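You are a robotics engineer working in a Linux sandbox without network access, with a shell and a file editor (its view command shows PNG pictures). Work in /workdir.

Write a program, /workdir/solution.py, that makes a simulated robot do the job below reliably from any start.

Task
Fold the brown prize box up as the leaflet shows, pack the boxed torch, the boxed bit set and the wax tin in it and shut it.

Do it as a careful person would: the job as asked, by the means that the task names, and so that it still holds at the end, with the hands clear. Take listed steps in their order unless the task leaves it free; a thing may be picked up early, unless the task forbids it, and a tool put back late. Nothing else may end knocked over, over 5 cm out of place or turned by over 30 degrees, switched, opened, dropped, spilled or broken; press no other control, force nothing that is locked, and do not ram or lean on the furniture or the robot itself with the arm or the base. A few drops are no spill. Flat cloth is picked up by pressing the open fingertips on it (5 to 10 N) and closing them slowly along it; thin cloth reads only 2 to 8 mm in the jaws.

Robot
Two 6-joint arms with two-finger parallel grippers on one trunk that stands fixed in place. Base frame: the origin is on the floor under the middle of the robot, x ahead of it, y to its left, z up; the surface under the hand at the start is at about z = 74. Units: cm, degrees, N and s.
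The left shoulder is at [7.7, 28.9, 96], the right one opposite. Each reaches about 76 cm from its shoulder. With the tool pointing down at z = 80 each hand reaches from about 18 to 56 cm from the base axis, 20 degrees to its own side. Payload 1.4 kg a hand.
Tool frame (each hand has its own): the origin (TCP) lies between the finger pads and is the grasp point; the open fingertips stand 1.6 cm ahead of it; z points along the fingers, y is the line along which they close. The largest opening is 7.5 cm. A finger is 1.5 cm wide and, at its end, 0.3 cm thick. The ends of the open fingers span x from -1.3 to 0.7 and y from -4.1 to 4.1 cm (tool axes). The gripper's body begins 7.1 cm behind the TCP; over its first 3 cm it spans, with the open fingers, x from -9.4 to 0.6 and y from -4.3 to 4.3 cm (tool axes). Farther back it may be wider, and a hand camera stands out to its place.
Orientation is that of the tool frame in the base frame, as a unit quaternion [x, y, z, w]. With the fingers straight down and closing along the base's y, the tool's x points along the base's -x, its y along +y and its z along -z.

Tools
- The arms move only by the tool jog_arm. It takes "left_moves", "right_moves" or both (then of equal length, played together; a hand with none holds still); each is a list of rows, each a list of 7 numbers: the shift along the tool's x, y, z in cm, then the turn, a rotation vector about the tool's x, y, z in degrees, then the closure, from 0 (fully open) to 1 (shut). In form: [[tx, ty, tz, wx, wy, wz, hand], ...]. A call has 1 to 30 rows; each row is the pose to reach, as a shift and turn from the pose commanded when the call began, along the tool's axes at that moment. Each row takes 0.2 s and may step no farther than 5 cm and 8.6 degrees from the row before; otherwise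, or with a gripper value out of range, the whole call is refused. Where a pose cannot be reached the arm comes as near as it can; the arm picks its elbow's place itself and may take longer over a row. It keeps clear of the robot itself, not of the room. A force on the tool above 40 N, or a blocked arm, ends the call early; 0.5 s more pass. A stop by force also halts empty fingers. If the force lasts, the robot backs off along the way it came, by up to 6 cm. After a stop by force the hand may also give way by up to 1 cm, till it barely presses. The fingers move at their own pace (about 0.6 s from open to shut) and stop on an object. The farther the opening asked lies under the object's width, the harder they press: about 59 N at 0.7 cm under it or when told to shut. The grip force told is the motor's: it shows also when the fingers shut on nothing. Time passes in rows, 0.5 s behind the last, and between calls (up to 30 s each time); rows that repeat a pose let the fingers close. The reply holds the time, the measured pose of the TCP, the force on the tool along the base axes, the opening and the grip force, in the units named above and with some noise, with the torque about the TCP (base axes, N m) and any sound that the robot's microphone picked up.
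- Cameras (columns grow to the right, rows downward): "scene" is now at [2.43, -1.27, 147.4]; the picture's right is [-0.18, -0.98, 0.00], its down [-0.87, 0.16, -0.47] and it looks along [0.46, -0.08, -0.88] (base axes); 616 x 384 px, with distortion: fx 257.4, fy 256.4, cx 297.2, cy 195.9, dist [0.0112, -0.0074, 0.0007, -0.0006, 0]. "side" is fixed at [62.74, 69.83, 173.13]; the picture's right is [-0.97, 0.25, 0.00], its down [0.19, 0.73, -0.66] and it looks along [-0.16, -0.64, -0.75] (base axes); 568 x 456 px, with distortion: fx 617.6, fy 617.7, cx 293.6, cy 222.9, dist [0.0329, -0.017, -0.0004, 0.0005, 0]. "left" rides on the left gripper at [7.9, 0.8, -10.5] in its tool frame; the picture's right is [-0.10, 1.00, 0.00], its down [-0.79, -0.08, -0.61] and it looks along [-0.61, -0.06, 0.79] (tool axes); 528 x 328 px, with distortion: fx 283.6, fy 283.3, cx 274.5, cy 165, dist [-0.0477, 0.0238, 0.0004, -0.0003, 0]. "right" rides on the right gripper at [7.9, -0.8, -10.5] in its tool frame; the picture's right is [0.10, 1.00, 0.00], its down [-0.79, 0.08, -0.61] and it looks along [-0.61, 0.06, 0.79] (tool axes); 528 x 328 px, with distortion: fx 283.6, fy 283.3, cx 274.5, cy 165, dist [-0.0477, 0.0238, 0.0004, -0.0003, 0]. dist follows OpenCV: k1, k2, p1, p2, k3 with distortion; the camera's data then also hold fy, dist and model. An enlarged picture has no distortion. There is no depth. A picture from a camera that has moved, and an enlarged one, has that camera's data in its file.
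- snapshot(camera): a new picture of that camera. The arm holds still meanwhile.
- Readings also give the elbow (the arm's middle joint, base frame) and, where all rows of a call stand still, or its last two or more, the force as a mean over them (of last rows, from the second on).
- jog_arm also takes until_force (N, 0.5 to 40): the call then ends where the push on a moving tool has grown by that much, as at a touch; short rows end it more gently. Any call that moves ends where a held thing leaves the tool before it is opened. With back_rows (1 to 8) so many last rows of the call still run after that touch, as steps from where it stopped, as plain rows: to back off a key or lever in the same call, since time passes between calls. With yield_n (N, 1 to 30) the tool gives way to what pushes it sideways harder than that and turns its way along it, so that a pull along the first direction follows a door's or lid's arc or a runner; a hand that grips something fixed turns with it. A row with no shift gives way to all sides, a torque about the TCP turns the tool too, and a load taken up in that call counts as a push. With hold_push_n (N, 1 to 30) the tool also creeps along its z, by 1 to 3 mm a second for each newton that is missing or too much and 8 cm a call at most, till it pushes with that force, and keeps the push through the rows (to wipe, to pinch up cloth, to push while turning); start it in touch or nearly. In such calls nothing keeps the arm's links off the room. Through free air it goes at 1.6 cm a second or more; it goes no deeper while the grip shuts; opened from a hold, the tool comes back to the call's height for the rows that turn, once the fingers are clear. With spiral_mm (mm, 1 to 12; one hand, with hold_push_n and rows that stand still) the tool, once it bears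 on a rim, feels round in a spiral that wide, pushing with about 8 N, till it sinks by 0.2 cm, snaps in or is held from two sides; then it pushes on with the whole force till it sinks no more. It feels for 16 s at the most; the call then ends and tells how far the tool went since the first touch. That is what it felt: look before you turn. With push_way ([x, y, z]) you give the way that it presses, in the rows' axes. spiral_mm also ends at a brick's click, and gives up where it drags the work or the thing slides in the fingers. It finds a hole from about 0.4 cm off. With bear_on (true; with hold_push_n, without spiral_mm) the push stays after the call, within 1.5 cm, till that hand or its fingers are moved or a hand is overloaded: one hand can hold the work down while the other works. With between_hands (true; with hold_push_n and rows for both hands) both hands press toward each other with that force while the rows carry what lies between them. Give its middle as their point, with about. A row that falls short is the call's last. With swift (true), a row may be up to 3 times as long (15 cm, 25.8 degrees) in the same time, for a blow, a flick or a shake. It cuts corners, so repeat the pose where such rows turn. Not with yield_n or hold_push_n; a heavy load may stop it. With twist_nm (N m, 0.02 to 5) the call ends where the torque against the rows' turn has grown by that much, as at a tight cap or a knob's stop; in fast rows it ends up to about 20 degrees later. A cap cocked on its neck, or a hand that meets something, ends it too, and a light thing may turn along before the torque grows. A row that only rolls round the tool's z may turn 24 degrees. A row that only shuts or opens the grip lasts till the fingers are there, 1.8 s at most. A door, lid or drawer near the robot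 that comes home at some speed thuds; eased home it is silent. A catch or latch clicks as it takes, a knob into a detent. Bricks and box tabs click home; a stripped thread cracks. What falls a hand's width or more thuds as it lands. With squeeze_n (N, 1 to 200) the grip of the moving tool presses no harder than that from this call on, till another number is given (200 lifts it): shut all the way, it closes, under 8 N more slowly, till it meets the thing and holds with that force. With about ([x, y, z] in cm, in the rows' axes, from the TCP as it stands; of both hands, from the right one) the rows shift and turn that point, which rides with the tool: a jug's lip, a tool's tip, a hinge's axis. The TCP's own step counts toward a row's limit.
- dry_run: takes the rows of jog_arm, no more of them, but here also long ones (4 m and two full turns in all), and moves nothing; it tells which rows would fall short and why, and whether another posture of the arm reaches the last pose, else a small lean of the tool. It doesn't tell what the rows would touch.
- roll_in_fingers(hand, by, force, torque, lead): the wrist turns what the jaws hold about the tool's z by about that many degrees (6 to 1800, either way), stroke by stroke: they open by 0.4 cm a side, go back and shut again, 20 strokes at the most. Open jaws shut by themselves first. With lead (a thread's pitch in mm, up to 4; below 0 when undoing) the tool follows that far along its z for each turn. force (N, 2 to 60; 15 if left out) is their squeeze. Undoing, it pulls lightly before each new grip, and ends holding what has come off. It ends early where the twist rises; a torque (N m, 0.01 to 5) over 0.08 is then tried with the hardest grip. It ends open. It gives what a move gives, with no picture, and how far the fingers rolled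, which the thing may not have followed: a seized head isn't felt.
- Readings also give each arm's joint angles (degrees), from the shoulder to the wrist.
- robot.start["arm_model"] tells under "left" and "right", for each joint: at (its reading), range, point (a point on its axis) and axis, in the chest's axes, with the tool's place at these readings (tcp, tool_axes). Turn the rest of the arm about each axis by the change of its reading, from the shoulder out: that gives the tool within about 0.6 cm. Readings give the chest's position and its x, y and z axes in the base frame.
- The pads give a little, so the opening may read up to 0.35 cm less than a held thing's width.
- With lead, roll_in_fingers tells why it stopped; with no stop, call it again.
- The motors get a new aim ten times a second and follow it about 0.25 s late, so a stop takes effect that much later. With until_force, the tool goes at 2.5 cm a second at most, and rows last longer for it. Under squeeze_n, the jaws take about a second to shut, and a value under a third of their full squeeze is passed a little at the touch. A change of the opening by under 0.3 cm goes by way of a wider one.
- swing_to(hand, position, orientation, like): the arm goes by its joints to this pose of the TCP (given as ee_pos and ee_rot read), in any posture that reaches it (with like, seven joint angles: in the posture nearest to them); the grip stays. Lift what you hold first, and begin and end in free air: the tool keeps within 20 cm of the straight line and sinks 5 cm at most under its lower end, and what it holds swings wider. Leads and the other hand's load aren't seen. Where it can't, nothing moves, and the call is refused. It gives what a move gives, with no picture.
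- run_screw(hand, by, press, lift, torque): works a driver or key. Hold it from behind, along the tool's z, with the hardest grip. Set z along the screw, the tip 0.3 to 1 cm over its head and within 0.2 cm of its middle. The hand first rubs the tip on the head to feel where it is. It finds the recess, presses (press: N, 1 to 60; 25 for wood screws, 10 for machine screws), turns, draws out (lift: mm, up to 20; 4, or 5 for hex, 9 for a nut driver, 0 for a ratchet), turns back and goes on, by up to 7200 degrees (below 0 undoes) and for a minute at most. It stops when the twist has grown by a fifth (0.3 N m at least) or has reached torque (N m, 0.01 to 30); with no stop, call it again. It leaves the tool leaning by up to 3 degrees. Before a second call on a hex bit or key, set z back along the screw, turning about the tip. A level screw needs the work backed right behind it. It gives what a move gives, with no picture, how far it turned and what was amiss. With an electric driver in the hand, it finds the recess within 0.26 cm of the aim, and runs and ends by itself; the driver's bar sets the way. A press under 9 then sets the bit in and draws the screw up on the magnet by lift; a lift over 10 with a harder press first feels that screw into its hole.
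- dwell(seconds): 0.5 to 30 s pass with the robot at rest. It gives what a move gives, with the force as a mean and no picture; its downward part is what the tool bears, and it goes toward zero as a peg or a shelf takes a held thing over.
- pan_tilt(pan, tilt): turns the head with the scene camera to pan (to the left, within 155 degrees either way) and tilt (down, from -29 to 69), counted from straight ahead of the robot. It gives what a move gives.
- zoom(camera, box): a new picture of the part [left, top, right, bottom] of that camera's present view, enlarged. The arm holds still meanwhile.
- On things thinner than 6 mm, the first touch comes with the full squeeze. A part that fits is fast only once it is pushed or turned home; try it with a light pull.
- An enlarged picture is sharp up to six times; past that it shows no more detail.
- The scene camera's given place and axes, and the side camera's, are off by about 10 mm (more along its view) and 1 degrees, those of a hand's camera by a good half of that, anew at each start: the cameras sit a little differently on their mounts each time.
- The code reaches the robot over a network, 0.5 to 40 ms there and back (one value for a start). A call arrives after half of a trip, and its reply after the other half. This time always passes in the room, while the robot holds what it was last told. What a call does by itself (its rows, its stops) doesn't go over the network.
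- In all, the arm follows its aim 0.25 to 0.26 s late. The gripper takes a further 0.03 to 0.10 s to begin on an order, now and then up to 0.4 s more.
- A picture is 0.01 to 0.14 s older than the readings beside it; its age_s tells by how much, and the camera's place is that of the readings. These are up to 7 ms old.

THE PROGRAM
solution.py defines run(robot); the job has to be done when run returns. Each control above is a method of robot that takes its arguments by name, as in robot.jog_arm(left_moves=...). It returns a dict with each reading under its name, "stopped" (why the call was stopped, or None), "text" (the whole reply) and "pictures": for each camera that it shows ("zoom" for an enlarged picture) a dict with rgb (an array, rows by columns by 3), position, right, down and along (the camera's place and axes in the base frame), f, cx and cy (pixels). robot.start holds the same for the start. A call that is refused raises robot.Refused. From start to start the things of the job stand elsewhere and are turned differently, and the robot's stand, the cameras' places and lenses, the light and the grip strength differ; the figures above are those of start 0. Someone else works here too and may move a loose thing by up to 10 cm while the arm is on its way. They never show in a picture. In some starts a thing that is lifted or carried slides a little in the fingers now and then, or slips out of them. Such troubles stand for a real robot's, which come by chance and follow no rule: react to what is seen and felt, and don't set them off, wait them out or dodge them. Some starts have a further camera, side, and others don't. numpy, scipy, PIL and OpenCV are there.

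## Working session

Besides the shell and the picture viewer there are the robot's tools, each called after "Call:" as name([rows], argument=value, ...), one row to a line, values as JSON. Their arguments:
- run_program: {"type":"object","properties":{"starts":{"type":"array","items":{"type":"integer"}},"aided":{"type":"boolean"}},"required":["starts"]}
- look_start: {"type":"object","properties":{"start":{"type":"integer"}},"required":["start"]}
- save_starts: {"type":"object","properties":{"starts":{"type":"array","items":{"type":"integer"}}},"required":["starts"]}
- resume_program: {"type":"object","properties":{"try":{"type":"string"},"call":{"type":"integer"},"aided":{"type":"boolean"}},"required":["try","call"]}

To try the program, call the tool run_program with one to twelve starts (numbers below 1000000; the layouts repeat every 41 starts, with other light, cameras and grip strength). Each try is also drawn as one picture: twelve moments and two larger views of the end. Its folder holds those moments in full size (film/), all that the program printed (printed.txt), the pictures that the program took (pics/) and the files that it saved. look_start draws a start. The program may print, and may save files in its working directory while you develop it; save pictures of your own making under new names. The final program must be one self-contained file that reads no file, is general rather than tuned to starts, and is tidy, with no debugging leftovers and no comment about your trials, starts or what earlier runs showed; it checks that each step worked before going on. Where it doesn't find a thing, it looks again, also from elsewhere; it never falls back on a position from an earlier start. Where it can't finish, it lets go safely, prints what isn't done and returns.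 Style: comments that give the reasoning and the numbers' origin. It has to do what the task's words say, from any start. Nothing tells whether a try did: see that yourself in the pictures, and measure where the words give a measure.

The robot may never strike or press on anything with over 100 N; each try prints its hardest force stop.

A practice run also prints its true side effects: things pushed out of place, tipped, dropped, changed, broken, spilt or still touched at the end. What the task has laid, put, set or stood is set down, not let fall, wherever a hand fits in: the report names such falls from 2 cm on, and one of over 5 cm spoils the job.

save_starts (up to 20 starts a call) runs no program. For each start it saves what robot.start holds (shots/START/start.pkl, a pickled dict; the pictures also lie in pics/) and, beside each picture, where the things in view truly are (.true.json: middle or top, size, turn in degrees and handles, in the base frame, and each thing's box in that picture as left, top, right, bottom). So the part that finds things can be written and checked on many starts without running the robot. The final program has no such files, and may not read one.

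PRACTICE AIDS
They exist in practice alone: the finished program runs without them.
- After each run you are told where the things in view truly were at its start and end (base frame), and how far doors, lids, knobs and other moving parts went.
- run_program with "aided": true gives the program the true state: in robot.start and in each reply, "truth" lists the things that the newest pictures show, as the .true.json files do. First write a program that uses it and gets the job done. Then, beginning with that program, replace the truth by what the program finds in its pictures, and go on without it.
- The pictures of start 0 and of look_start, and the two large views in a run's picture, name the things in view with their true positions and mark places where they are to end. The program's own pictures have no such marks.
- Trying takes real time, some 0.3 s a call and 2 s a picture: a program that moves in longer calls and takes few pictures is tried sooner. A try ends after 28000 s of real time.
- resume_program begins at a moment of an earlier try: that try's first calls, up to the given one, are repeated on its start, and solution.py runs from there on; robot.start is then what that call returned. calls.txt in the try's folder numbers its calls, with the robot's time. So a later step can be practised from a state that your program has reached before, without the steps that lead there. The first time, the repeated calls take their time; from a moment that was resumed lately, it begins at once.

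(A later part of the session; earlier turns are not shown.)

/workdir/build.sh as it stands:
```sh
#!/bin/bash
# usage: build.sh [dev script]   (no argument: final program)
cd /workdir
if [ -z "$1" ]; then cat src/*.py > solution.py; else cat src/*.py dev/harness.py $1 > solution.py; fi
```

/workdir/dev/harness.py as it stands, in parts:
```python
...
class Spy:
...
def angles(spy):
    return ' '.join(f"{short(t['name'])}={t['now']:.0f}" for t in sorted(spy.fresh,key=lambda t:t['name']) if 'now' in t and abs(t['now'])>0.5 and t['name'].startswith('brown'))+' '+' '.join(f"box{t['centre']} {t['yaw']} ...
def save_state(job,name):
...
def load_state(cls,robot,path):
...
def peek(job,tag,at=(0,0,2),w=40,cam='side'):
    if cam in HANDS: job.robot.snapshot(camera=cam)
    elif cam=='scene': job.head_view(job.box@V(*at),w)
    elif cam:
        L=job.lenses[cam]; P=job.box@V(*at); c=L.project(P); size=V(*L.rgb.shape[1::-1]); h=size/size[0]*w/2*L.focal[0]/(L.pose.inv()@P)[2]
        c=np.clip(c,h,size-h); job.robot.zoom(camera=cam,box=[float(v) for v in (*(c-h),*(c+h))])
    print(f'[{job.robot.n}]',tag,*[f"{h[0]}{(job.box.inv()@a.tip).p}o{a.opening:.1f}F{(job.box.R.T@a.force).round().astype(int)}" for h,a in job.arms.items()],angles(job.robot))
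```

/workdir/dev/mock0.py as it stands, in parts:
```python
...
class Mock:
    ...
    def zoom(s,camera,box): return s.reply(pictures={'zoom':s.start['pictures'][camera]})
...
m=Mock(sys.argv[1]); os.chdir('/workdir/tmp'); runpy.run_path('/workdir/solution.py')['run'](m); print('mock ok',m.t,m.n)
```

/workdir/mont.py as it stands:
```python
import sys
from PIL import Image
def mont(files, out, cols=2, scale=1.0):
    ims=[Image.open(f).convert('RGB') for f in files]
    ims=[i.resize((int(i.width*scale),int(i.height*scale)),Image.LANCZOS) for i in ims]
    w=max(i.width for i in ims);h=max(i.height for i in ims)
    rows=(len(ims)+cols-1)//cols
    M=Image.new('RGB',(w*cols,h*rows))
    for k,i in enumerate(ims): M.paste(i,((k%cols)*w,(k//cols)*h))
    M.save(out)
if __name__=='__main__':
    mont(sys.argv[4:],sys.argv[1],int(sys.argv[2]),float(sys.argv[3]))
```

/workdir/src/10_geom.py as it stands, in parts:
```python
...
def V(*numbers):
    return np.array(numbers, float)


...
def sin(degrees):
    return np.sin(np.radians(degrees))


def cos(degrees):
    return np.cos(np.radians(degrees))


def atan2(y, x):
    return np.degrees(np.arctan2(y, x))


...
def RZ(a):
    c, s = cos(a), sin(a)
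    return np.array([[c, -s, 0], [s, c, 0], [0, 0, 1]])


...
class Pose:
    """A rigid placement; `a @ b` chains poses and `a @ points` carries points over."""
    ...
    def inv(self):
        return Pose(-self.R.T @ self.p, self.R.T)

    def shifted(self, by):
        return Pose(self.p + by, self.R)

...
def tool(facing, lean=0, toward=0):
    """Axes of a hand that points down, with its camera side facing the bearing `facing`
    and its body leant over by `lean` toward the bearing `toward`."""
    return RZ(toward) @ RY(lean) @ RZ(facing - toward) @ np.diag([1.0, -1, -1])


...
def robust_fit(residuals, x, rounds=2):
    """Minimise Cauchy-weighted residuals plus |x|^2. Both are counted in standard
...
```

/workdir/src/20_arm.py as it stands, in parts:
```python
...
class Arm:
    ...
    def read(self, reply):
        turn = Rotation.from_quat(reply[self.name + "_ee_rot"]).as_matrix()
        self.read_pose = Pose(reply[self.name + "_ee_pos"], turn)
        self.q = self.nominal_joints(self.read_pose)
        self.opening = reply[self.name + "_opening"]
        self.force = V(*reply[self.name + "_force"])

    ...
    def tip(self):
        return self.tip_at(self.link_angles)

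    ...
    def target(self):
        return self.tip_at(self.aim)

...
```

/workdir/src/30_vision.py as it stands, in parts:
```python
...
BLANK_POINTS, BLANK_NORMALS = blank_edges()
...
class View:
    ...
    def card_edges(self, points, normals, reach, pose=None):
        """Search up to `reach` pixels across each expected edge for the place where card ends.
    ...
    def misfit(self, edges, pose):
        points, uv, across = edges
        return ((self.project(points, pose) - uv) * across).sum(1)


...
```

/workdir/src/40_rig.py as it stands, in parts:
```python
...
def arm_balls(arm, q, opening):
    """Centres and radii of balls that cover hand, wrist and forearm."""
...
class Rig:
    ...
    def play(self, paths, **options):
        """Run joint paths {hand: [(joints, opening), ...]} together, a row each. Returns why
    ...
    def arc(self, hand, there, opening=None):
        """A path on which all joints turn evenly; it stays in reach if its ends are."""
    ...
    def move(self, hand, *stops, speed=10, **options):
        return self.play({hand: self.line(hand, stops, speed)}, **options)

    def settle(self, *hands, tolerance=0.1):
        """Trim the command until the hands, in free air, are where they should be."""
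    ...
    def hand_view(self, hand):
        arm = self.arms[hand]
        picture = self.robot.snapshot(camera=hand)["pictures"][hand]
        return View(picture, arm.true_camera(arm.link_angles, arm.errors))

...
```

View /workdir/tmp/m.png

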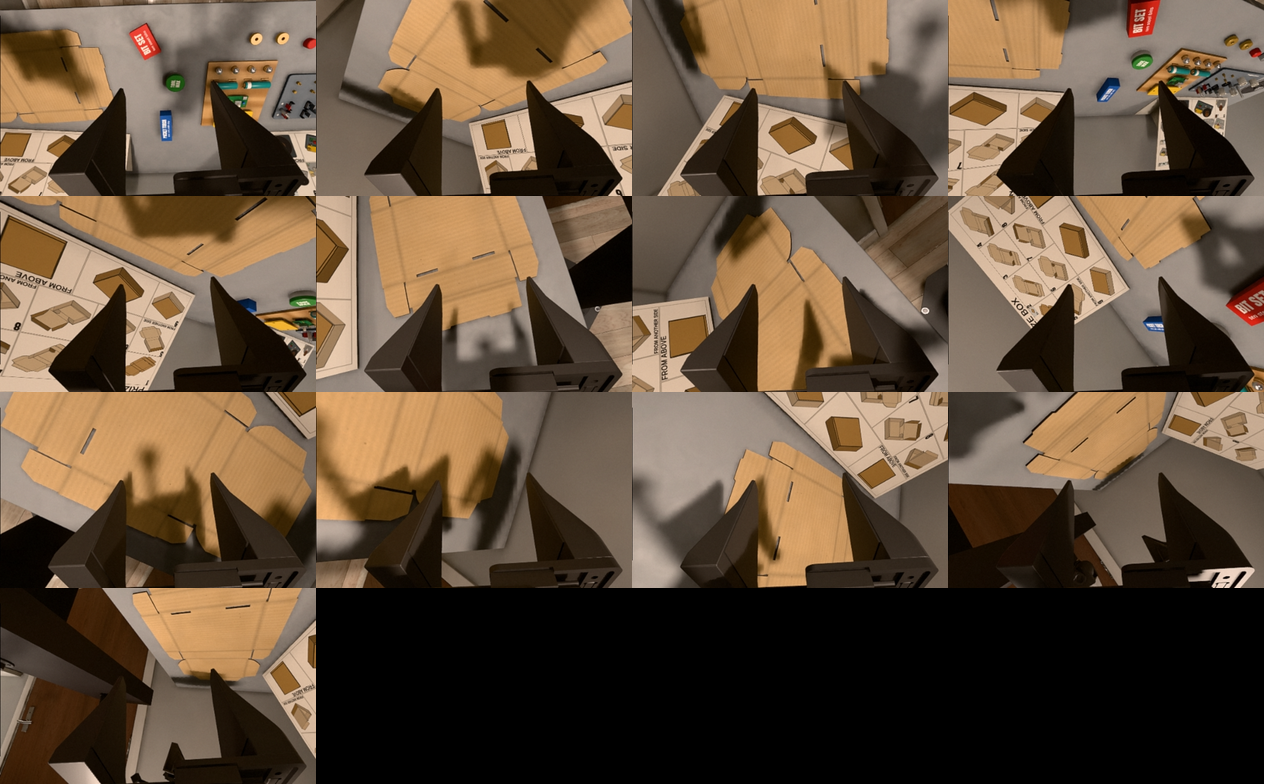

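```bash
cd /workdir && cat > dev/x.py <<'E'
def run(robot):
    robot=Spy(robot); job=load_state(Survey,robot,'/workdir/runs/010_start16/ck_cal.pkl')
    B=lambda x,y,z,*a: job.box@Pose((x,y,z),tool(*a))
    def goto(h,p,o): job.play({h:job.arc(h,p,o)})
    goto('left',B(5,2,16,125,20,125),0); job.move('left',B(5,2,1.0,125,20,125)); job.settle('left'); peek(job,'hover',cam=None)
    for z in (0.6,0.3,0,-0.2):
        job.move('left',B(5,2,z,125,20,125),speed=2); peek(job,f'z{z}',cam=None)
    o=(-90,25,180); y=-3
    goto('right',B(-14,y,16,*o),0); job.move('right',B(-14,y,1,*o)); job.settle('right'); peek(job,'hover',cam=None)
    job.move('right',B(-14,y,0.0,*o),speed=2); peek(job,'down',at=(-8,0,2),w=30,cam='scene')
    def arcp(a,r): return B(-8.66-r*cos(a)-0.3,y,0.05+r*sin(a),*o)
    job.move('right',arcp(0,3.7),speed=2); peek(job,'push',cam='right'); peek(job,'push',at=(-8,0,2),w=30)
    last=0
    for a,r in ((15,3.7),(30,3.6),(60,3.2)):
        job.move('right',*[arcp(b,r) for b in np.linspace(last,a,4)[1:]],speed=3); last=a; peek(job,f'a{a}',at=(-8,0,2),w=30,cam=None)
    peek(job,'',at=(-8,0,2),w=30)
    job.move('right',B(-14,y,2.5,*o)); peek(job,'rel',cam=None)
    robot.dwell(seconds=10); peek(job,'10s',at=(-8,0,2),w=30)
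    save_state(job,'a')
E
./build.sh dev/x.py && python dev/mock0.py 16 | tail -3; tail -3 runs/010_start16/calls.txt
```

```text
56 109.0 s snapshot
57 113.3 s jog_arm
58 114.3 s dwellTraceback (most recent call last):
  File "/workdir/dev/mock0.py", line 29, in <module>
    m=Mock(sys.argv[1]); os.chdir('/workdir/tmp'); runpy.run_path('/workdir/solution.py')['run'](m); print('mock ok',m.t,m.n)
                                                   ~~~~~~~~~~~~~~~~~~~~~~~~~~~~~~~~~~~~~~~~~~~~~^^^
  File "/workdir/solution.py", line 688, in run
    goto('left',B(5,2,16,125,20,125),0); job.move('left',B(5,2,1.0,125,20,125)); job.settle('left'); peek(job,'hover',cam=None)
    ~~~~^^^^^^^^^^^^^^^^^^^^^^^^^^^^^^^
  File "/workdir/solution.py", line 687, in goto
    def goto(h,p,o): job.play({h:job.arc(h,p,o)})
                     ~~~~~~~~^^^^^^^^^^^^^^^^^^^^
  File "/workdir/solution.py", line 461, in play
    raise Trouble("a pose is out of reach")
<run_path>.Trouble: a pose is out of reach
```

```bash
cd /workdir && sed -i 's/B(5,2,16,125,20,125)/B(3,4,10,125,30,125)/; s/B(5,2,1.0,125,20,125)/B(3,4,1.0,125,30,125)/; s/B(5,2,z,125,20,125)/B(3,4,z,125,30,125)/' dev/x.py && ./build.sh dev/x.py && python dev/mock0.py 16 | tail -1
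```

```text
mock ok 26.2 26
```

Call:
resume_program(try="runs/010_start16", call=58, aided=true)

```text
start 16: the program ran to its end; ended at 151 s after 24 calls; force stops 0; side effects: prize is still touched; picture: runs/011_start16/film.png
truly, at the start (base frame, cm): brown prize box middle [40.1, -11.9, 74.1], turned -177.0 degrees; boxed torch middle [54.6, 19.0, 75.3], turned -179.0 degrees; brown prize box inside top [40.1, -12.1, 74.3], turned -177.0 degrees; boxed bit set middle [30.2, 15.0, 75.0], turned -155.0 degrees; wax tin middle [40.4, 21.6, 75.0], turned 174.0 degrees; brown prize box right side middle [29.4, -12.4, 74.1], turned to 0.0 degrees (shut 90.0, open 0.0); brown prize box right front ear middle [29.0, -2.5, 74.1], turned to -0.0 degrees (shut 90.0, open 0.0); brown prize box right back ear middle [29.8, -22.0, 74.1], turned to 0.0 degrees (shut 90.0, open 0.0); brown prize box front wall middle [39.7, -2.2, 74.1], turned to -0.0 degrees (shut 90.0, open 0.0); steel ball middle [37.3, 32.0, 75.9], turned -90.0 degrees; brown prize box wall top middle [39.5, 0.2, 74.1], turned to 0.0 degrees (shut 90.0, open 0.0); brown prize box inner wall middle [39.4, 2.5, 74.1], turned to 0.0 degrees (shut 90.0, open 0.0); steel ball middle [37.3, 36.0, 75.9], turned -90.0 degrees; brown prize box back wall middle [40.5, -21.6, 74.1], turned to -0.0 degrees (shut 90.0, open 0.0); teal cell middle [41.5, 33.8, 75.7], turned -90.0 degrees; thumb nut middle [30.2, 39.5, 74.6], turned -90.0 degrees
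truly, at the end (base frame, cm): brown prize box middle [40.1, -12.0, 74.1], turned -178.0 degrees; boxed torch middle [54.6, 19.0, 75.3], turned -179.0 degrees; brown prize box inside top [40.2, -12.2, 74.3], turned -178.0 degrees; boxed bit set middle [30.2, 15.0, 75.0], turned -155.0 degrees; wax tin middle [40.4, 21.6, 75.0], turned 174.0 degrees; brown prize box front wall middle [39.7, -2.3, 74.1], turned to 0.0 degrees (shut 90.0, open 0.0); brown prize box right side middle [29.4, -12.5, 74.1], turned to 0.0 degrees (shut 90.0, open 0.0); brown prize box wall top middle [39.6, 0.1, 74.2], turned to -0.0 degrees (shut 90.0, open 0.0); brown prize box right back ear middle [29.9, -22.1, 74.2], turned to 0.0 degrees (shut 90.0, open 0.0); brown prize box left side middle [50.9, -11.6, 74.1], turned to 0.0 degrees (shut 90.0, open 0.0); brown prize box left front ear middle [50.4, -1.7, 74.1], turned to 0.0 degrees (shut 90.0, open 0.0); brown prize box inner wall middle [39.5, 2.4, 74.2], turned to -0.0 degrees (shut 90.0, open 0.0); brown prize box right front ear middle [29.0, -2.6, 74.2], turned to 0.0 degrees (shut 90.0, open 0.0); brown prize box back wall middle [40.6, -21.7, 74.1], turned to 0.0 degrees (shut 90.0, open 0.0); brown prize box left back ear middle [51.2, -21.2, 74.1], turned to 0.0 degrees (shut 90.0, open 0.0); brown prize box right lid wing middle [31.2, -31.6, 74.2], turned to -0.0 degrees (shut 90.0, open 0.0)
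truly, parts that move: brown prize box right side turns from 90 (shut) to 0 (open) degrees: 0 at the start, 0 to 0 on the way, 0 at the end; brown prize box right front ear turns from 90 (shut) to 0 (open) degrees: -0 at the start, -0 to -0 on the way, 0 at the end; brown prize box right back ear turns from 90 (shut) to 0 (open) degrees: 0 at the start, 0 to 0 on the way, 0 at the end; brown prize box front wall turns from 90 (shut) to 0 (open) degrees: -0 at the start, -0 to -0 on the way, 0 at the end; brown prize box wall top turns from 90 (shut) to 0 (open) degrees: 0 at the start, 0 to 0 on the way, -0 at the end; brown prize box inner wall turns from 90 (shut) to 0 (open) degrees: 0 at the start, 0 to 0 on the way, -0 at the end; brown prize box back wall turns from 90 (shut) to 0 (open) degrees: -0 at the start, -0 to -0 on the way, 0 at the end; brown prize box right lid wing turns from 90 (shut) to 0 (open) degrees: 0 at the start, 0 to 0 on the way, -0 at the end
[60] hover l[3.03 4.02 1.  ]o0.0F[0 0 3] r[-10.74 -22.1   23.48]o7.5F[-3  0 -2]  box[40.1, -11.9, 74.1] -177.0 0
[61] z0.6 l[2.94 4.09 0.46]o0.0F[-2  2  2] r[-10.73 -22.1   23.48]o7.5F[-2  2 -3]  box[40.1, -11.9, 74.1] -177.0 0
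[62] z0.3 l[2.98 4.05 0.46]o0.0F[0 1 3] r[-10.73 -22.11  23.48]o7.5F[-3  3 -2]  box[40.1, -11.9, 74.1] -177.0 0
[63] z0 l[2.98 4.05 0.41]o0.0F[-2  2  5] r[-10.73 -22.11  23.49]o7.5F[-2  2 -3]  box[40.1, -11.9, 74.1] -178.0 0
[64] z-0.2 l[3.02 4.03 0.38]o0.0F[-3  4  5] r[-10.72 -22.11  23.49]o7.5F[-4  2 -3]  box[40.1, -12.0, 74.1] -178.0 0
[69] hover l[3.04 3.98 0.4 ]o0.0F[-2  3  6] r[-13.97  -2.94   1.06]o0.0F[ 3  5 -5]  box[40.1, -12.0, 74.1] -178.0 0
[71] down l[3.04 3.98 0.4 ]o0.0F[-1  2  5] r[-14.08  -3.15  -0.01]o0.0F[0 0 3]  box[40.1, -12.0, 74.1] -178.0 0
[73] push l[3.03 3.95 0.41]o0.0F[-2  3  5] r[-12.68  -3.04   0.07]o0.0F[-3 -1  3]  box[40.1, -12.0, 74.1] -178.0 0
[74] push l[3.03 3.95 0.41]o0.0F[-2  3  5] r[-12.68  -3.04   0.07]o0.0F[-3 -1  3]  box[40.1, -12.0, 74.1] -178.0 0
[75] a15 l[3.04 3.95 0.41]o0.0F[-1  2  5] r[-12.37  -2.94   1.1 ]o0.0F[ 0  2 -7]  box[40.1, -12.0, 74.1] -178.0 0
[76] a30 l[3.04 3.95 0.41]o0.0F[-2  3  7] r[-11.97  -2.96   1.9 ]o0.0F[-1  0 -3]  box[40.1, -12.0, 74.1] -178.0 0
[77] a60 l[3.04 3.95 0.41]o0.0F[-2  3  6] r[-10.51  -2.87   2.86]o0.0F[-3 -3 -2]  box[40.1, -12.0, 74.1] -178.0 0
[78]  l[3.04 3.95 0.41]o0.0F[-2  3  6] r[-10.51  -2.87   2.86]o0.0F[-3 -3 -2]  box[40.1, -12.0, 74.1] -178.0 0
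[79] rel l[3.04 3.94 0.41]o0.0F[0 2 5] r[-14.05  -3.14   2.56]o0.0F[ 4  3 -6]  box[40.1, -12.0, 74.1] -178.0 0
[81] 10s l[3.04 3.94 0.41]o0.0F[0 2 5] r[-14.05  -3.14   2.56]o0.0F[ 4  3 -6]  box[40.1, -12.0, 74.1] -178.0 0
== checkpoint a call 82 t 150.7
```

```bash
cd /workdir && ls runs/011_start16/pics/*.png | tail -8; python mont.py tmp/m.png 2 1 $(ls runs/011_start16/pics/*.png | tail -5 | head -4)
```

```text
runs/011_start16/pics/090_zoom.png
runs/011_start16/pics/093_right.png
runs/011_start16/pics/094_zoom.png
runs/011_start16/pics/098_zoom.png
runs/011_start16/pics/102_zoom.png
```

View /workdir/tmp/m.png

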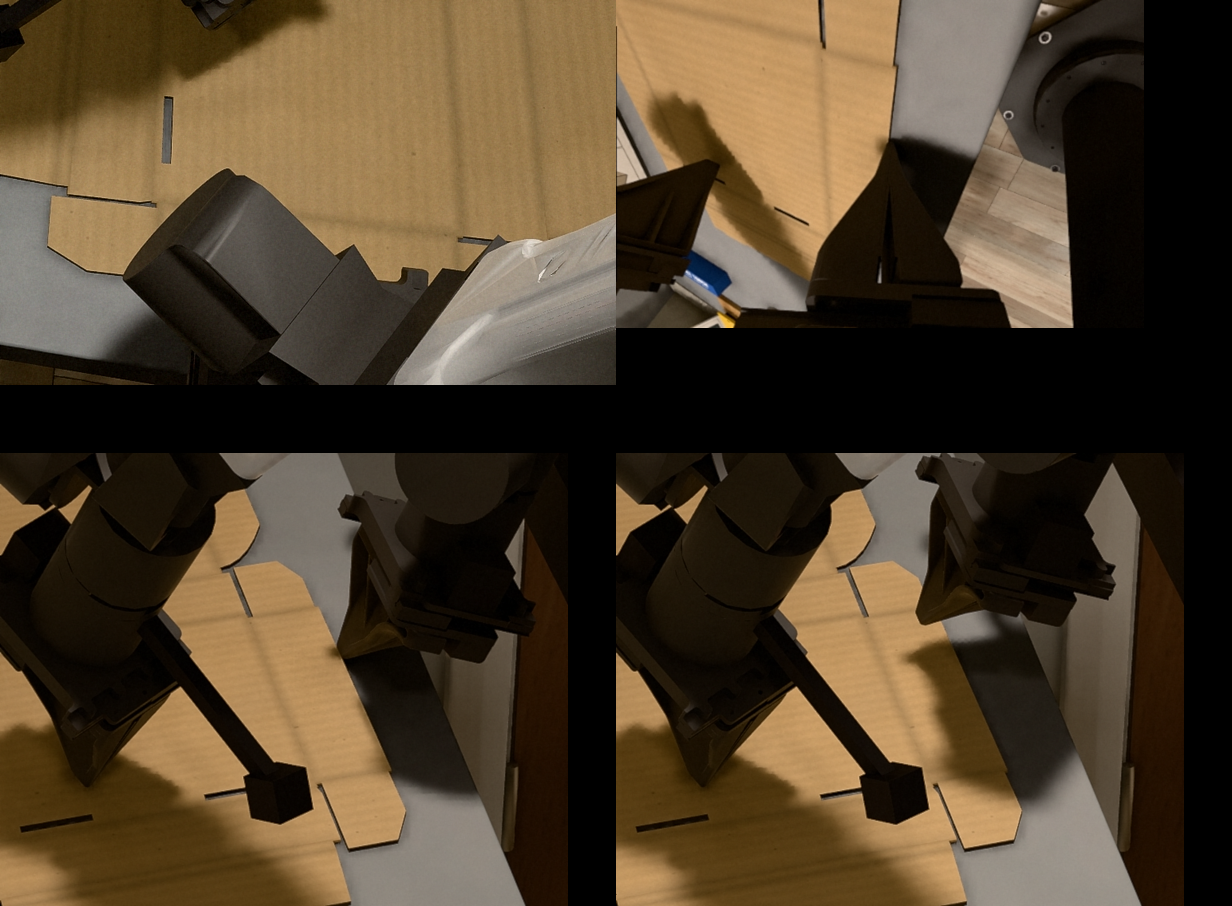

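```bash
cd /workdir && cat > dev/x.py <<'E'
def run(robot):
    robot=Spy(robot); job=load_state(Survey,robot,'/workdir/runs/011_start16/ck_a.pkl')
    B=lambda x,y,z,*a: job.box@Pose((x,y,z),tool(*a))
    def say(tag,h='right'):
        a=job.arms[h]; print(tag,(job.box.inv()@a.tip).p,(job.box.R.T@a.force).round().astype(int),angles(robot))
    job.move('left',B(3,4,-0.8,125,30,125),speed=2); say('hold','left'); peek(job,'',cam='side')
    y=-3
    for lean in (25,40):
        o=(-90,lean,180)
        job.move('right',B(-14,y,1,*o))
        for z in (0.2,-0.1,-0.4):
            job.move('right',B(-14,y,z,*o),speed=2); say(f'z{z}')
        for x in (-13.2,-12.8,-12.4,-12.0):
            job.move('right',B(x,y,-0.3,*o),speed=2); say(f'x{x}')
        robot.zoom(camera='right',box=[230,110,330,172])
        for z in (0,0.3,0.6,1.0):
            job.move('right',B(x,y,z,*o),speed=2); say(f'up{z}')
        job.move('right',B(-14,y,1,*o)); say('rel')
    save_state(job,'a')
E
./build.sh dev/x.py && python dev/mock0.py 16 | tail -1
```

```text
mock ok 21.499999999999993 30
```

Call:
resume_program(try="runs/011_start16", call=82, aided=true)

```text
start 16: the program ran to its end; ended at 173 s after 31 calls; force stops 0; side effects: prize is still touched; picture: runs/012_start16/film.png
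truly, at the start (base frame, cm): brown prize box middle [40.1, -11.9, 74.1], turned -177.0 degrees; boxed torch middle [54.6, 19.0, 75.3], turned -179.0 degrees; brown prize box inside top [40.1, -12.1, 74.3], turned -177.0 degrees; boxed bit set middle [30.2, 15.0, 75.0], turned -155.0 degrees; wax tin middle [40.4, 21.6, 75.0], turned 174.0 degrees; brown prize box right side middle [29.4, -12.4, 74.1], turned to 0.0 degrees (shut 90.0, open 0.0); brown prize box right front ear middle [29.0, -2.5, 74.1], turned to -0.0 degrees (shut 90.0, open 0.0); brown prize box right back ear middle [29.8, -22.0, 74.1], turned to 0.0 degrees (shut 90.0, open 0.0); brown prize box front wall middle [39.7, -2.2, 74.1], turned to -0.0 degrees (shut 90.0, open 0.0); steel ball middle [37.3, 32.0, 75.9], turned -90.0 degrees; brown prize box wall top middle [39.5, 0.2, 74.1], turned to 0.0 degrees (shut 90.0, open 0.0); brown prize box inner wall middle [39.4, 2.5, 74.1], turned to 0.0 degrees (shut 90.0, open 0.0); steel ball middle [37.3, 36.0, 75.9], turned -90.0 degrees; brown prize box back wall middle [40.5, -21.6, 74.1], turned to -0.0 degrees (shut 90.0, open 0.0); teal cell middle [41.5, 33.8, 75.7], turned -90.0 degrees; thumb nut middle [30.2, 39.5, 74.6], turned -90.0 degrees
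truly, at the end (base frame, cm): brown prize box middle [40.3, -12.2, 74.1], turned -178.0 degrees; boxed torch middle [54.6, 19.0, 75.3], turned -179.0 degrees; brown prize box inside top [40.3, -12.4, 74.3], turned -178.0 degrees; boxed bit set middle [30.2, 15.0, 75.0], turned -155.0 degrees; wax tin middle [40.4, 21.6, 75.0], turned 174.0 degrees; brown prize box right side middle [29.6, -12.7, 74.1], turned to 0.0 degrees (shut 90.0, open 0.0); brown prize box front wall middle [39.9, -2.5, 74.1], turned to 0.0 degrees (shut 90.0, open 0.0); brown prize box wall top middle [39.8, -0.1, 74.2], turned to -0.0 degrees (shut 90.0, open 0.0); brown prize box right back ear middle [30.0, -22.3, 74.2], turned to 0.0 degrees (shut 90.0, open 0.0); brown prize box left side middle [51.0, -11.8, 74.1], turned to 0.0 degrees (shut 90.0, open 0.0); brown prize box left front ear middle [50.6, -1.9, 74.2], turned to 0.0 degrees (shut 90.0, open 0.0); brown prize box inner wall middle [39.7, 2.2, 74.2], turned to -0.0 degrees (shut 90.0, open 0.0); brown prize box right front ear middle [29.2, -2.8, 74.2], turned to 0.0 degrees (shut 90.0, open 0.0); brown prize box back wall middle [40.7, -21.9, 74.1], turned to 0.0 degrees (shut 90.0, open 0.0); brown prize box left back ear middle [51.4, -21.4, 74.2], turned to 0.0 degrees (shut 90.0, open 0.0); brown prize box right lid wing middle [31.3, -31.8, 74.2], turned to 0.0 degrees (shut 90.0, open 0.0)
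truly, parts that move: brown prize box right side turns from 90 (shut) to 0 (open) degrees: 0 at the start, 0 to 0 on the way, 0 at the end; brown prize box right front ear turns from 90 (shut) to 0 (open) degrees: -0 at the start, -0 to -0 on the way, 0 at the end; brown prize box right back ear turns from 90 (shut) to 0 (open) degrees: 0 at the start, 0 to 0 on the way, 0 at the end; brown prize box front wall turns from 90 (shut) to 0 (open) degrees: -0 at the start, -0 to -0 on the way, 0 at the end; brown prize box wall top turns from 90 (shut) to 0 (open) degrees: 0 at the start, 0 to 0 on the way, -0 at the end; brown prize box inner wall turns from 90 (shut) to 0 (open) degrees: 0 at the start, 0 to 0 on the way, -0 at the end; brown prize box back wall turns from 90 (shut) to 0 (open) degrees: -0 at the start, -0 to -0 on the way, 0 at the end; brown prize box right lid wing turns from 90 (shut) to 0 (open) degrees: 0 at the start, 0 to 0 on the way, 0 at the end
 >>[101] right hand out of reach, approached as far as the arm can: row 1 (row 1: the arm would meet the robot's body; short by 0.9 cm and 3.0 degrees)
z-0.1 [-14.01  -3.19   1.07] [ 0 -1  3]  box[40.3, -12.2, 74.1] -178.0 0
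  >>[102] right hand out of reach, approached as far as the arm can: row 1 (row 1: the arm would meet the robot's body; short by 1.0 cm and 3.0 degrees)
z-0.4 [-14.01  -3.2    1.06] [ 1 -1  3]  box[40.3, -12.2, 74.1] -178.0 0
  >>[103] right hand out of reach, approached as far as the arm can: row 1 (row 1: the arm would meet the robot's body; short by 0.8 cm and 2.0 degrees)
x-13.2 [-14.02  -3.2    1.06] [0 0 3]  box[40.3, -12.2, 74.1] -178.0 0
  >>[104] right hand out of reach, approached as far as the arm can: row 1 (row 1: the arm would meet the robot's body; short by 0.7 cm and 2.0 degrees)
x-12.8 [-14.02  -3.2    1.06] [ 0 -1  3]  box[40.3, -12.2, 74.1] -178.0 0
  >>[105] right hand out of reach, approached as far as the arm can: row 1 (row 1: the arm would meet the robot's body; short by 0.7 cm and 2.0 degrees)
x-12.4 [-14.03  -3.21   1.06] [ 1 -1  2]  box[40.3, -12.2, 74.1] -178.0 0
  >>[106] right hand out of reach, approached as far as the arm can: row 1 (row 1: the arm would meet the robot's body; short by 0.6 cm and 2.0 degrees)
x-12.0 [-13.99  -3.21   0.98] [0 0 3]  box[40.3, -12.2, 74.1] -178.0 0
  >>[108] right hand out of reach, approached as far as the arm can: row 1 (row 1: the arm would meet the robot's body; short by 0.6 cm and 2.0 degrees)
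up0 [-14.01  -3.19   0.99] [ 1 -1  3]  box[40.3, -12.2, 74.1] -178.0 0
  >>[109] right hand out of reach, approached as far as the arm can: row 1 (row 1: the arm would meet the robot's body; short by 0.6 cm and 2.0 degrees)
up0.3 [-14.01  -3.2    0.99] [1 0 2]  box[40.3, -12.2, 74.1] -178.0 0
  >>[110] right hand out of reach, approached as far as the arm can: row 1 (row 1: the arm would meet the robot's body; short by 0.6 cm and 2.0 degrees)
up0.6 [-14.02  -3.2    0.98] [0 0 2]  box[40.3, -12.2, 74.1] -178.0 0
  >>[111] right hand out of reach, approached as far as the arm can: row 1 (row 1: the arm would meet the robot's body; short by 0.5 cm and 2.0 degrees)
up1.0 [-14.02  -3.2    0.98] [0 0 2]  box[40.3, -12.2, 74.1] -178.0 0
  >>[112] right hand out of reach, approached as far as the arm can: row 1 (row 1: the arm would meet the robot's body; short by 0.6 cm and 6.0 degrees)
rel [-14.02  -3.21   0.98] [1 0 2]  box[40.3, -12.2, 74.1] -178.0 0
== checkpoint a call 113 t 173.0
```

```bash
cd /workdir && head -17 runs/012_start16/printed.txt | cut -c1-150; python mont.py tmp/m.png 2 1 $(ls runs/012_start16/pics/*.png | tail -3)
```

```text
hold [3.2  3.74 0.36] [-2  3  7]  box[40.3, -12.1, 74.1] -178.0 0
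[84]  l[3.2  3.74 0.36]o0.0F[-2  3  7] r[-14.09  -3.18   2.55]o0.0F[ 3  1 -3]  box[40.3, -12.1, 74.1] -178.0 0
z0.2 [-14.1   -3.21   0.14] [1 1 2]  box[40.3, -12.1, 74.1] -178.0 0
z-0.1 [-14.06  -3.21  -0.09] [-3 -3  8]  box[40.3, -12.2, 74.1] -178.0 0
z-0.4 [-14.02  -3.26  -0.11] [-3  0 12]  box[40.3, -12.2, 74.1] -178.0 0
x-13.2 [-13.99  -3.23  -0.12] [-11   0  15]  box[40.3, -12.2, 74.1] -178.0 0
x-12.8 [-13.95  -3.3   -0.13] [-14   1  16]  box[40.3, -12.2, 74.1] -178.0 0
x-12.4 [-13.92  -3.32  -0.14] [-17   2  22]  box[40.3, -12.2, 74.1] -178.0 0
x-12.0 [-13.88  -3.34  -0.16] [-18   3  23]  box[40.3, -12.2, 74.1] -178.0 0
up0 [-13.93  -3.31  -0.1 ] [-10   2   6]  box[40.3, -12.2, 74.1] -178.0 0
up0.3 [-12.3   -2.76   0.37] [ 1  3 -2]  box[40.3, -12.2, 74.1] -178.0 0
up0.6 [-12.09  -2.55   0.51] [ 2  4 -6]  box[40.3, -12.2, 74.1] -178.0 0
up1.0 [-12.    -2.47   0.98] [ 0  1 -3]  box[40.3, -12.2, 74.1] -178.0 0
rel [-13.9   -3.17   0.98] [ 5  2 -6]  box[40.3, -12.2, 74.1] -178.0 0
  >>[99] right hand out of reach, approached as far as the arm can: row 2 (row 2: the arm would meet the robot's body; short by 0.4 cm and 6.0 degrees
  >>[100] right hand out of reach, approached as far as the arm can: row 1 (row 1: the arm would meet the robot's body; short by 0.8 cm and 3.0 degree
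z0.2 [-13.93  -3.12   1.12] [0 1 3]  box[40.3, -12.2, 74.1] -178.0 0
```

View /workdir/tmp/m.png

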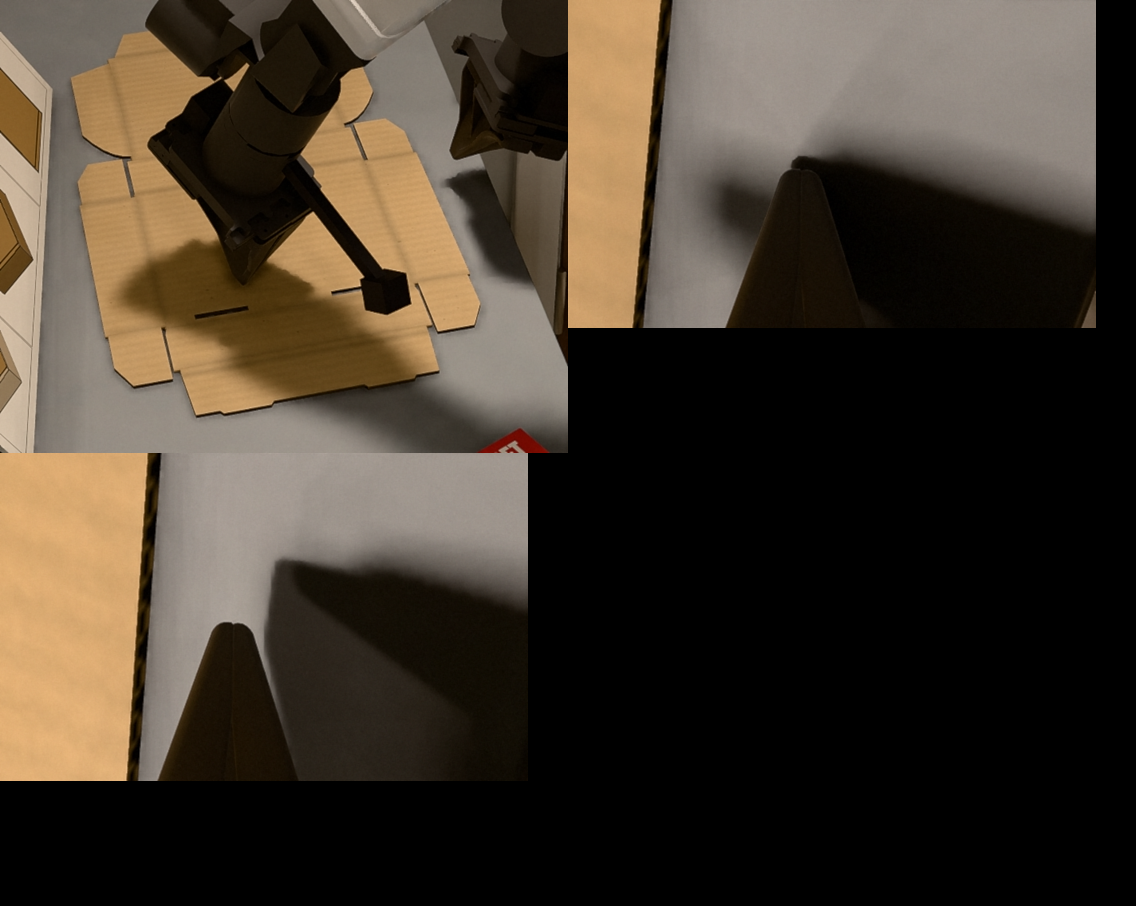

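```bash
cd /workdir && cat >> dev/harness.py <<'E'
def refind(job,hand):
    view=job.hand_view(hand); x=np.zeros(3); sc=V(1,1,3)
    P=lambda x: job.box@Pose((x[0]*sc[0],x[1]*sc[1],0),RZ(x[2]*sc[2]))
    for reach in (12,6,3):
        uv,ac,ok=view.card_edges(P(x)@BLANK_POINTS,BLANK_NORMALS@P(x).R.T,reach)
        x,_=robust_fit(lambda y:view.misfit((P(y)@BLANK_POINTS[ok],uv[ok],ac[ok]),view.pose)/(reach/4),x)
    job.box=P(x); print('refind',x*sc,ok.sum())
def say(job,tag,h='right'):
    a=job.arms[h]; print(tag,(job.box.inv()@a.tip).p,'err',job.box.R.T@(a.tip.p-a.target.p),round(a.opening,2),(job.box.R.T@a.force).round().astype(int),angles(job.robot))
E
cat > dev/x.py <<'E'
def run(robot):
    robot=Spy(robot); job=load_state(Survey,robot,'/workdir/runs/011_start16/ck_a.pkl')
    B=lambda x,y,z,*a: job.box@Pose((x,y,z),tool(*a))
    job.move('left',B(3,4,-1.2,125,30,125),speed=2); say(job,'hold','left'); peek(job,'',cam='side')
    y=-3; w=5
    def P(x,z,lean=10): return (B(x,y,z,-90,lean,180)@Pose((0,-w/2,0)),w)
    job.move('right',P(-13,6)); refind(job,'right')
    job.move('right',P(-13,0.7)); job.settle('right'); say(job,'hover')
    job.move('right',P(-13,-0.3),speed=2); say(job,'down'); robot.zoom(camera='right',box=[230,90,400,196])
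    job.move('right',P(-12,-0.3),speed=2); say(job,'push')
    for z in (-0.15,0,0.15,0.3,0.6):
        job.move('right',P(-12,z),speed=0.3); say(job,f'up{z}')
    robot.zoom(camera='right',box=[230,90,400,196])
    def arcp(a,r): return P(-8.66-r*cos(a),r*sin(a))
    last=10
    for a,r in ((20,3.4),(30,3.4),(45,3.4)):
        job.move('right',*[arcp(b,r) for b in np.linspace(last,a,4)[1:]],speed=3); last=a; say(job,f'a{a}')
    peek(job,'',at=(-8,0,2),w=30)
    job.move('right',P(-14,2.5)); say(job,'rel')
    robot.dwell(seconds=10); peek(job,'10s',at=(-8,0,2),w=30)
    save_state(job,'a')
E
./build.sh dev/x.py && python dev/mock0.py 16 | tail -1
```

```text
mock ok 17.699999999999996 24
```

Call:
resume_program(try="runs/011_start16", call=82, aided=true)

```text
start 16: the program ran to its end; ended at 174 s after 22 calls; force stops 0; side effects: prize is still touched; picture: runs/013_start16/film.png
truly, at the start (base frame, cm): brown prize box middle [40.1, -11.9, 74.1], turned -177.0 degrees; boxed torch middle [54.6, 19.0, 75.3], turned -179.0 degrees; brown prize box inside top [40.1, -12.1, 74.3], turned -177.0 degrees; boxed bit set middle [30.2, 15.0, 75.0], turned -155.0 degrees; wax tin middle [40.4, 21.6, 75.0], turned 174.0 degrees; brown prize box right side middle [29.4, -12.4, 74.1], turned to 0.0 degrees (shut 90.0, open 0.0); brown prize box right front ear middle [29.0, -2.5, 74.1], turned to -0.0 degrees (shut 90.0, open 0.0); brown prize box right back ear middle [29.8, -22.0, 74.1], turned to 0.0 degrees (shut 90.0, open 0.0); brown prize box front wall middle [39.7, -2.2, 74.1], turned to -0.0 degrees (shut 90.0, open 0.0); steel ball middle [37.3, 32.0, 75.9], turned -90.0 degrees; brown prize box wall top middle [39.5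, 0.2, 74.1], turned to 0.0 degrees (shut 90.0, open 0.0); brown prize box inner wall middle [39.4, 2.5, 74.1], turned to 0.0 degrees (shut 90.0, open 0.0); steel ball middle [37.3, 36.0, 75.9], turned -90.0 degrees; brown prize box back wall middle [40.5, -21.6, 74.1], turned to -0.0 degrees (shut 90.0, open 0.0); teal cell middle [41.5, 33.8, 75.7], turned -90.0 degrees; thumb nut middle [30.2, 39.5, 74.6], turned -90.0 degrees
truly, at the end (base frame, cm): brown prize box middle [40.4, -12.3, 74.1], turned -178.0 degrees; boxed torch middle [54.6, 19.0, 75.3], turned -179.0 degrees; brown prize box inside top [40.4, -12.4, 74.3], turned -178.0 degrees; boxed bit set middle [30.2, 15.0, 75.0], turned -155.0 degrees; wax tin middle [40.4, 21.6, 75.0], turned 174.0 degrees; brown prize box front wall middle [40.0, -2.5, 74.1], turned to 0.0 degrees (shut 90.0, open 0.0); brown prize box right side middle [29.7, -12.7, 74.2], turned to 0.0 degrees (shut 90.0, open 0.0); brown prize box wall top middle [39.9, -0.2, 74.2], turned to -0.0 degrees (shut 90.0, open 0.0); brown prize box left side middle [51.1, -11.9, 74.1], turned to 0.0 degrees (shut 90.0, open 0.0); brown prize box left front ear middle [50.7, -2.0, 74.2], turned to 0.0 degrees (shut 90.0, open 0.0); brown prize box right back ear middle [30.1, -22.3, 74.2], turned to 0.0 degrees (shut 90.0, open 0.0); brown prize box inner wall middle [39.8, 2.2, 74.2], turned to -0.0 degrees (shut 90.0, open 0.0); brown prize box right front ear middle [29.3, -2.8, 74.2], turned to 0.0 degrees (shut 90.0, open 0.0); brown prize box back wall middle [40.7, -22.0, 74.1], turned to 0.0 degrees (shut 90.0, open 0.0); brown prize box left back ear middle [51.4, -21.5, 74.2], turned to 0.0 degrees (shut 90.0, open 0.0); brown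 prize box right lid wing middle [31.4, -31.8, 74.2], turned to 0.0 degrees (shut 90.0, open 0.0)
truly, parts that move: brown prize box right side turns from 90 (shut) to 0 (open) degrees: 0 at the start, 0 to 0 on the way, 0 at the end; brown prize box right front ear turns from 90 (shut) to 0 (open) degrees: -0 at the start, -0 to -0 on the way, 0 at the end; brown prize box right back ear turns from 90 (shut) to 0 (open) degrees: 0 at the start, 0 to 0 on the way, 0 at the end; brown prize box front wall turns from 90 (shut) to 0 (open) degrees: -0 at the start, -0 to -0 on the way, 0 at the end; brown prize box wall top turns from 90 (shut) to 0 (open) degrees: 0 at the start, 0 to 0 on the way, -0 at the end; brown prize box inner wall turns from 90 (shut) to 0 (open) degrees: 0 at the start, 0 to 0 on the way, -0 at the end; brown prize box back wall turns from 90 (shut) to 0 (open) degrees: -0 at the start, -0 to -0 on the way, 0 at the end; brown prize box left side turns from 90 (shut) to 0 (open) degrees: 0 at the start, 0 to 0 on the way, 0 at the end
t hand out of reach, approached as far as the arm can: row 1 (row 1: the arm would meet the other arm; short by 0.5 cm and 1.0 degrees)
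up-0.15 [-11.54  -2.7    5.3 ] err [-0.04  0.04  0.02] 4.99 [-3 -2  0]  box[40.4, -12.2, 74.1] -178.0 0
  >>[92] right hand out of reach, approached as far as the arm can: row 1 (row 1: the arm would meet the other arm; short by 0.5 cm and 1.0 degrees)
up0 [-11.53  -2.7    5.3 ] err [-0.04  0.04  0.02] 4.99 [-3 -3  0]  box[40.4, -12.2, 74.1] -178.0 0
  >>[93] right hand out of reach, approached as far as the arm can: row 1 (row 1: the arm would meet the other arm; short by 0.5 cm and 1.0 degrees)
up0.15 [-11.53  -2.69   5.31] err [-0.04  0.04  0.02] 4.99 [-4 -2  0]  box[40.4, -12.2, 74.1] -178.0 0
  >>[94] right hand out of reach, approached as far as the arm can: row 1 (row 1: the arm would meet the other arm; short by 0.5 cm and 1.0 degrees)
up0.3 [-11.52  -2.69   5.31] err [-0.04  0.04  0.02] 4.99 [-4 -2  0]  box[40.4, -12.2, 74.1] -178.0 0
  >>[95] right hand out of reach, approached as far as the arm can: row 1 (row 1: the arm would meet the other arm; short by 0.5 cm and 1.0 degrees)
up0.6 [-11.52  -2.69   5.31] err [-0.04  0.04  0.02] 4.99 [-3 -1  1]  box[40.4, -12.3, 74.1] -178.0 0
  >>[97] right hand out of reach, approached as far as the arm can: row 1 (row 1: the arm would meet the other arm; short by 1.0 cm and 1.0 degrees)
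a20 [-11.52  -2.69   5.27] err [-0.04  0.04 -0.02] 4.99 [-3 -1  1]  box[40.4, -12.3, 74.1] -178.0 0
  >>[98] right hand out of reach, approached as far as the arm can: row 1 (row 1: the arm would meet the other arm; short by 1.0 cm and 1.0 degrees)
a30 [-11.51  -2.68   5.27] err [-0.04  0.04 -0.02] 4.99 [-4 -2  0]  box[40.4, -12.3, 74.1] -178.0 0
  >>[99] right hand out of reach, approached as far as the arm can: row 1 (row 1: the arm would meet the other arm; short by 0.9 cm and 1.0 degrees)
a45 [-11.51  -2.68   5.28] err [-0.04  0.04 -0.02] 4.99 [-3 -2  0]  box[40.4, -12.3, 74.1] -178.0 0
[100]  l[2.98 4.03 0.34]o0.0F[-1  3  9] r[-11.51  -2.68   5.28]o5.0F[-3 -2  0]  box[40.4, -12.3, 74.1] -178.0 0
  >>[101] right hand out of reach, approached as far as the arm can: row 1 (row 1: the arm would meet the other arm; short by 1.4 cm and 2.0 degrees)
rel [-11.5   -2.68   5.32] err [-0.04  0.04  0.02] 4.99 [-3 -2  0]  box[40.4, -12.3, 74.1] -178.0 0
[103] 10s l[2.98 4.03 0.34]o0.0F[-2  2  8] r[-11.5   -2.68   5.32]o5.0F[-3 -2  0]  box[40.4, -12.3, 74.1] -178.0 0
== checkpoint a call 104 t 173.6
```

```bash
cd /workdir && python mont.py tmp/m.png 2 1 $(ls runs/013_start16/film/* | tail -2); ls runs/013_start16/film/; cat > dev/off.py <<'E'
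import sys,runpy,pickle,glob,json
src=''.join(open(f).read() for f in sorted(glob.glob('/workdir/src/*.py')))+open('/workdir/dev/harness.py').read()
exec(compile(src,'/workdir/tmp/all.py','exec')); open('/workdir/tmp/all.py','w').write(src)
class Dummy:
    def __init__(s): s._r=s; s.truth={}
def load(path,cls=None): return load_state(cls or Survey,Dummy(),'/workdir/runs/'+path)
E
cat > tmp/b.py <<'E'
exec(open('/workdir/dev/off.py').read())
job=load('013_start16/ck_a.pkl')
(a,ra),(b,rb)=[arm_balls(x,x.q,x.opening) for x in job.arms.values()]
D=np.linalg.norm(a[:,None]-b,axis=2)-ra[:,None]-rb
i,j=np.unravel_index(D.argmin(),D.shape); print(D.min(),i,j,len(a),job.box.inv()@a[i],job.box.inv()@b[j])
for x in job.arms.values(): x.errors*=0
(a,ra),(b,rb)=[arm_balls(x,x.q,x.opening) for x in job.arms.values()]
D=np.linalg.norm(a[:,None]-b,axis=2)-ra[:,None]-rb; print(D.min())
E
python tmp/b.py
```

```text
00_150s.png
01_150s.png
02_158s.png
03_158s.png
04_158s.png
05_158s.png
06_173s.png
07_173s.png
08_173s.png
09_173s.png
10_174s.png
11_174s.png
2.6130476118598547 40 39 47 [-2.9  11.43 24.47] [-11.17   6.16  24.2 ]
0.9655855778134508
```

View /workdir/tmp/m.png

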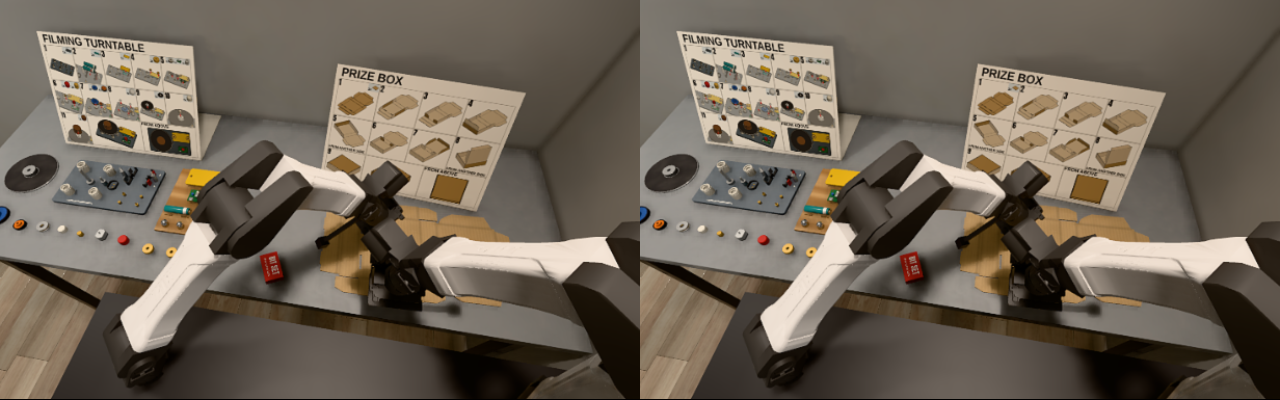

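```bash
cd /workdir && cat > dev/x.py <<'E'
def run(robot):
    robot=Spy(robot); job=load_state(Survey,robot,'/workdir/runs/010_start16/ck_cal.pkl')
    B=lambda x,y,z,*a: job.box@Pose((x,y,z),tool(*a))
    y=0
    def P(a,b,dz=0):
        a,b=V(*a),V(*b); m=(a+b)/2; lean=atan2(a[1]-b[1],a[0]-b[0])
        return B(m[0],y,m[1]+dz,-90,lean,180),np.linalg.norm(a-b)
    job.play({'right':job.arc('right',*P((-5.8,0.3),(-13.1,0.08),6))}); refind(job,'right')
    job.move('right',P((-5.8,0.3),(-13.1,0.08),0.7)); job.settle('right'); say(job,'hover')
    job.move('right',P((-5.8,0.3),(-13.1,0.08),-0.3),speed=2); say(job,'down'); robot.snapshot(camera='right')
    job.move('right',P((-6.2,0.3),(-12.7,0.08),-0.3),speed=1); say(job,'close'); robot.snapshot(camera='right')
    def arcp(t): return P((-6.2-t/60,0.3),(-8.66-4.04*cos(t),0.08+4.04*sin(t)),-0.3)
    last=0
    for a in (8,16,30,45,60):
        job.move('right',*[arcp(b) for b in np.linspace(last,a,4)[1:]],speed=2); last=a; say(job,f'a{a}')
        if a in(16,60): peek(job,'',at=(-8,0,2),w=30)
    job.move('right',job.arms['right'].target.shifted(V(0,0,6))); say(job,'rel')
    robot.dwell(seconds=10); peek(job,'10s',at=(-8,0,2),w=30)
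    save_state(job,'a')
E
./build.sh dev/x.py && python dev/mock0.py 16 | tail -1
```

```text
[75]  l[-9.67 44.9  23.39]o7.5F[ 0  1 -1] r[-9.08 -0.02  1.43]o4.8F[ 0 -1  1]  box[40.1, -11.9, 74.1] -177.0 0Traceback (most recent call last):
  File "/workdir/dev/mock0.py", line 29, in <module>
    m=Mock(sys.argv[1]); os.chdir('/workdir/tmp'); runpy.run_path('/workdir/solution.py')['run'](m); print('mock ok',m.t,m.n)
                                                   ~~~~~~~~~~~~~~~~~~~~~~~~~~~~~~~~~~~~~~~~~~~~~^^^
  File "/workdir/solution.py", line 709, in run
    job.move('right',job.arms['right'].target.shifted(V(0,0,6))); say(job,'rel')
    ~~~~~~~~^^^^^^^^^^^^^^^^^^^^^^^^^^^^^^^^^^^^^^^^^^^^^^^^^^^^
  File "/workdir/solution.py", line 507, in move
    return self.play({hand: self.line(hand, stops, speed)}, **options)
           ~~~~~~~~~^^^^^^^^^^^^^^^^^^^^^^^^^^^^^^^^^^^^^^^^^^^^^^^^^^
  File "/workdir/solution.py", line 461, in play
    raise Trouble("a pose is out of reach")
<run_path>.Trouble: a pose is out of reach
```

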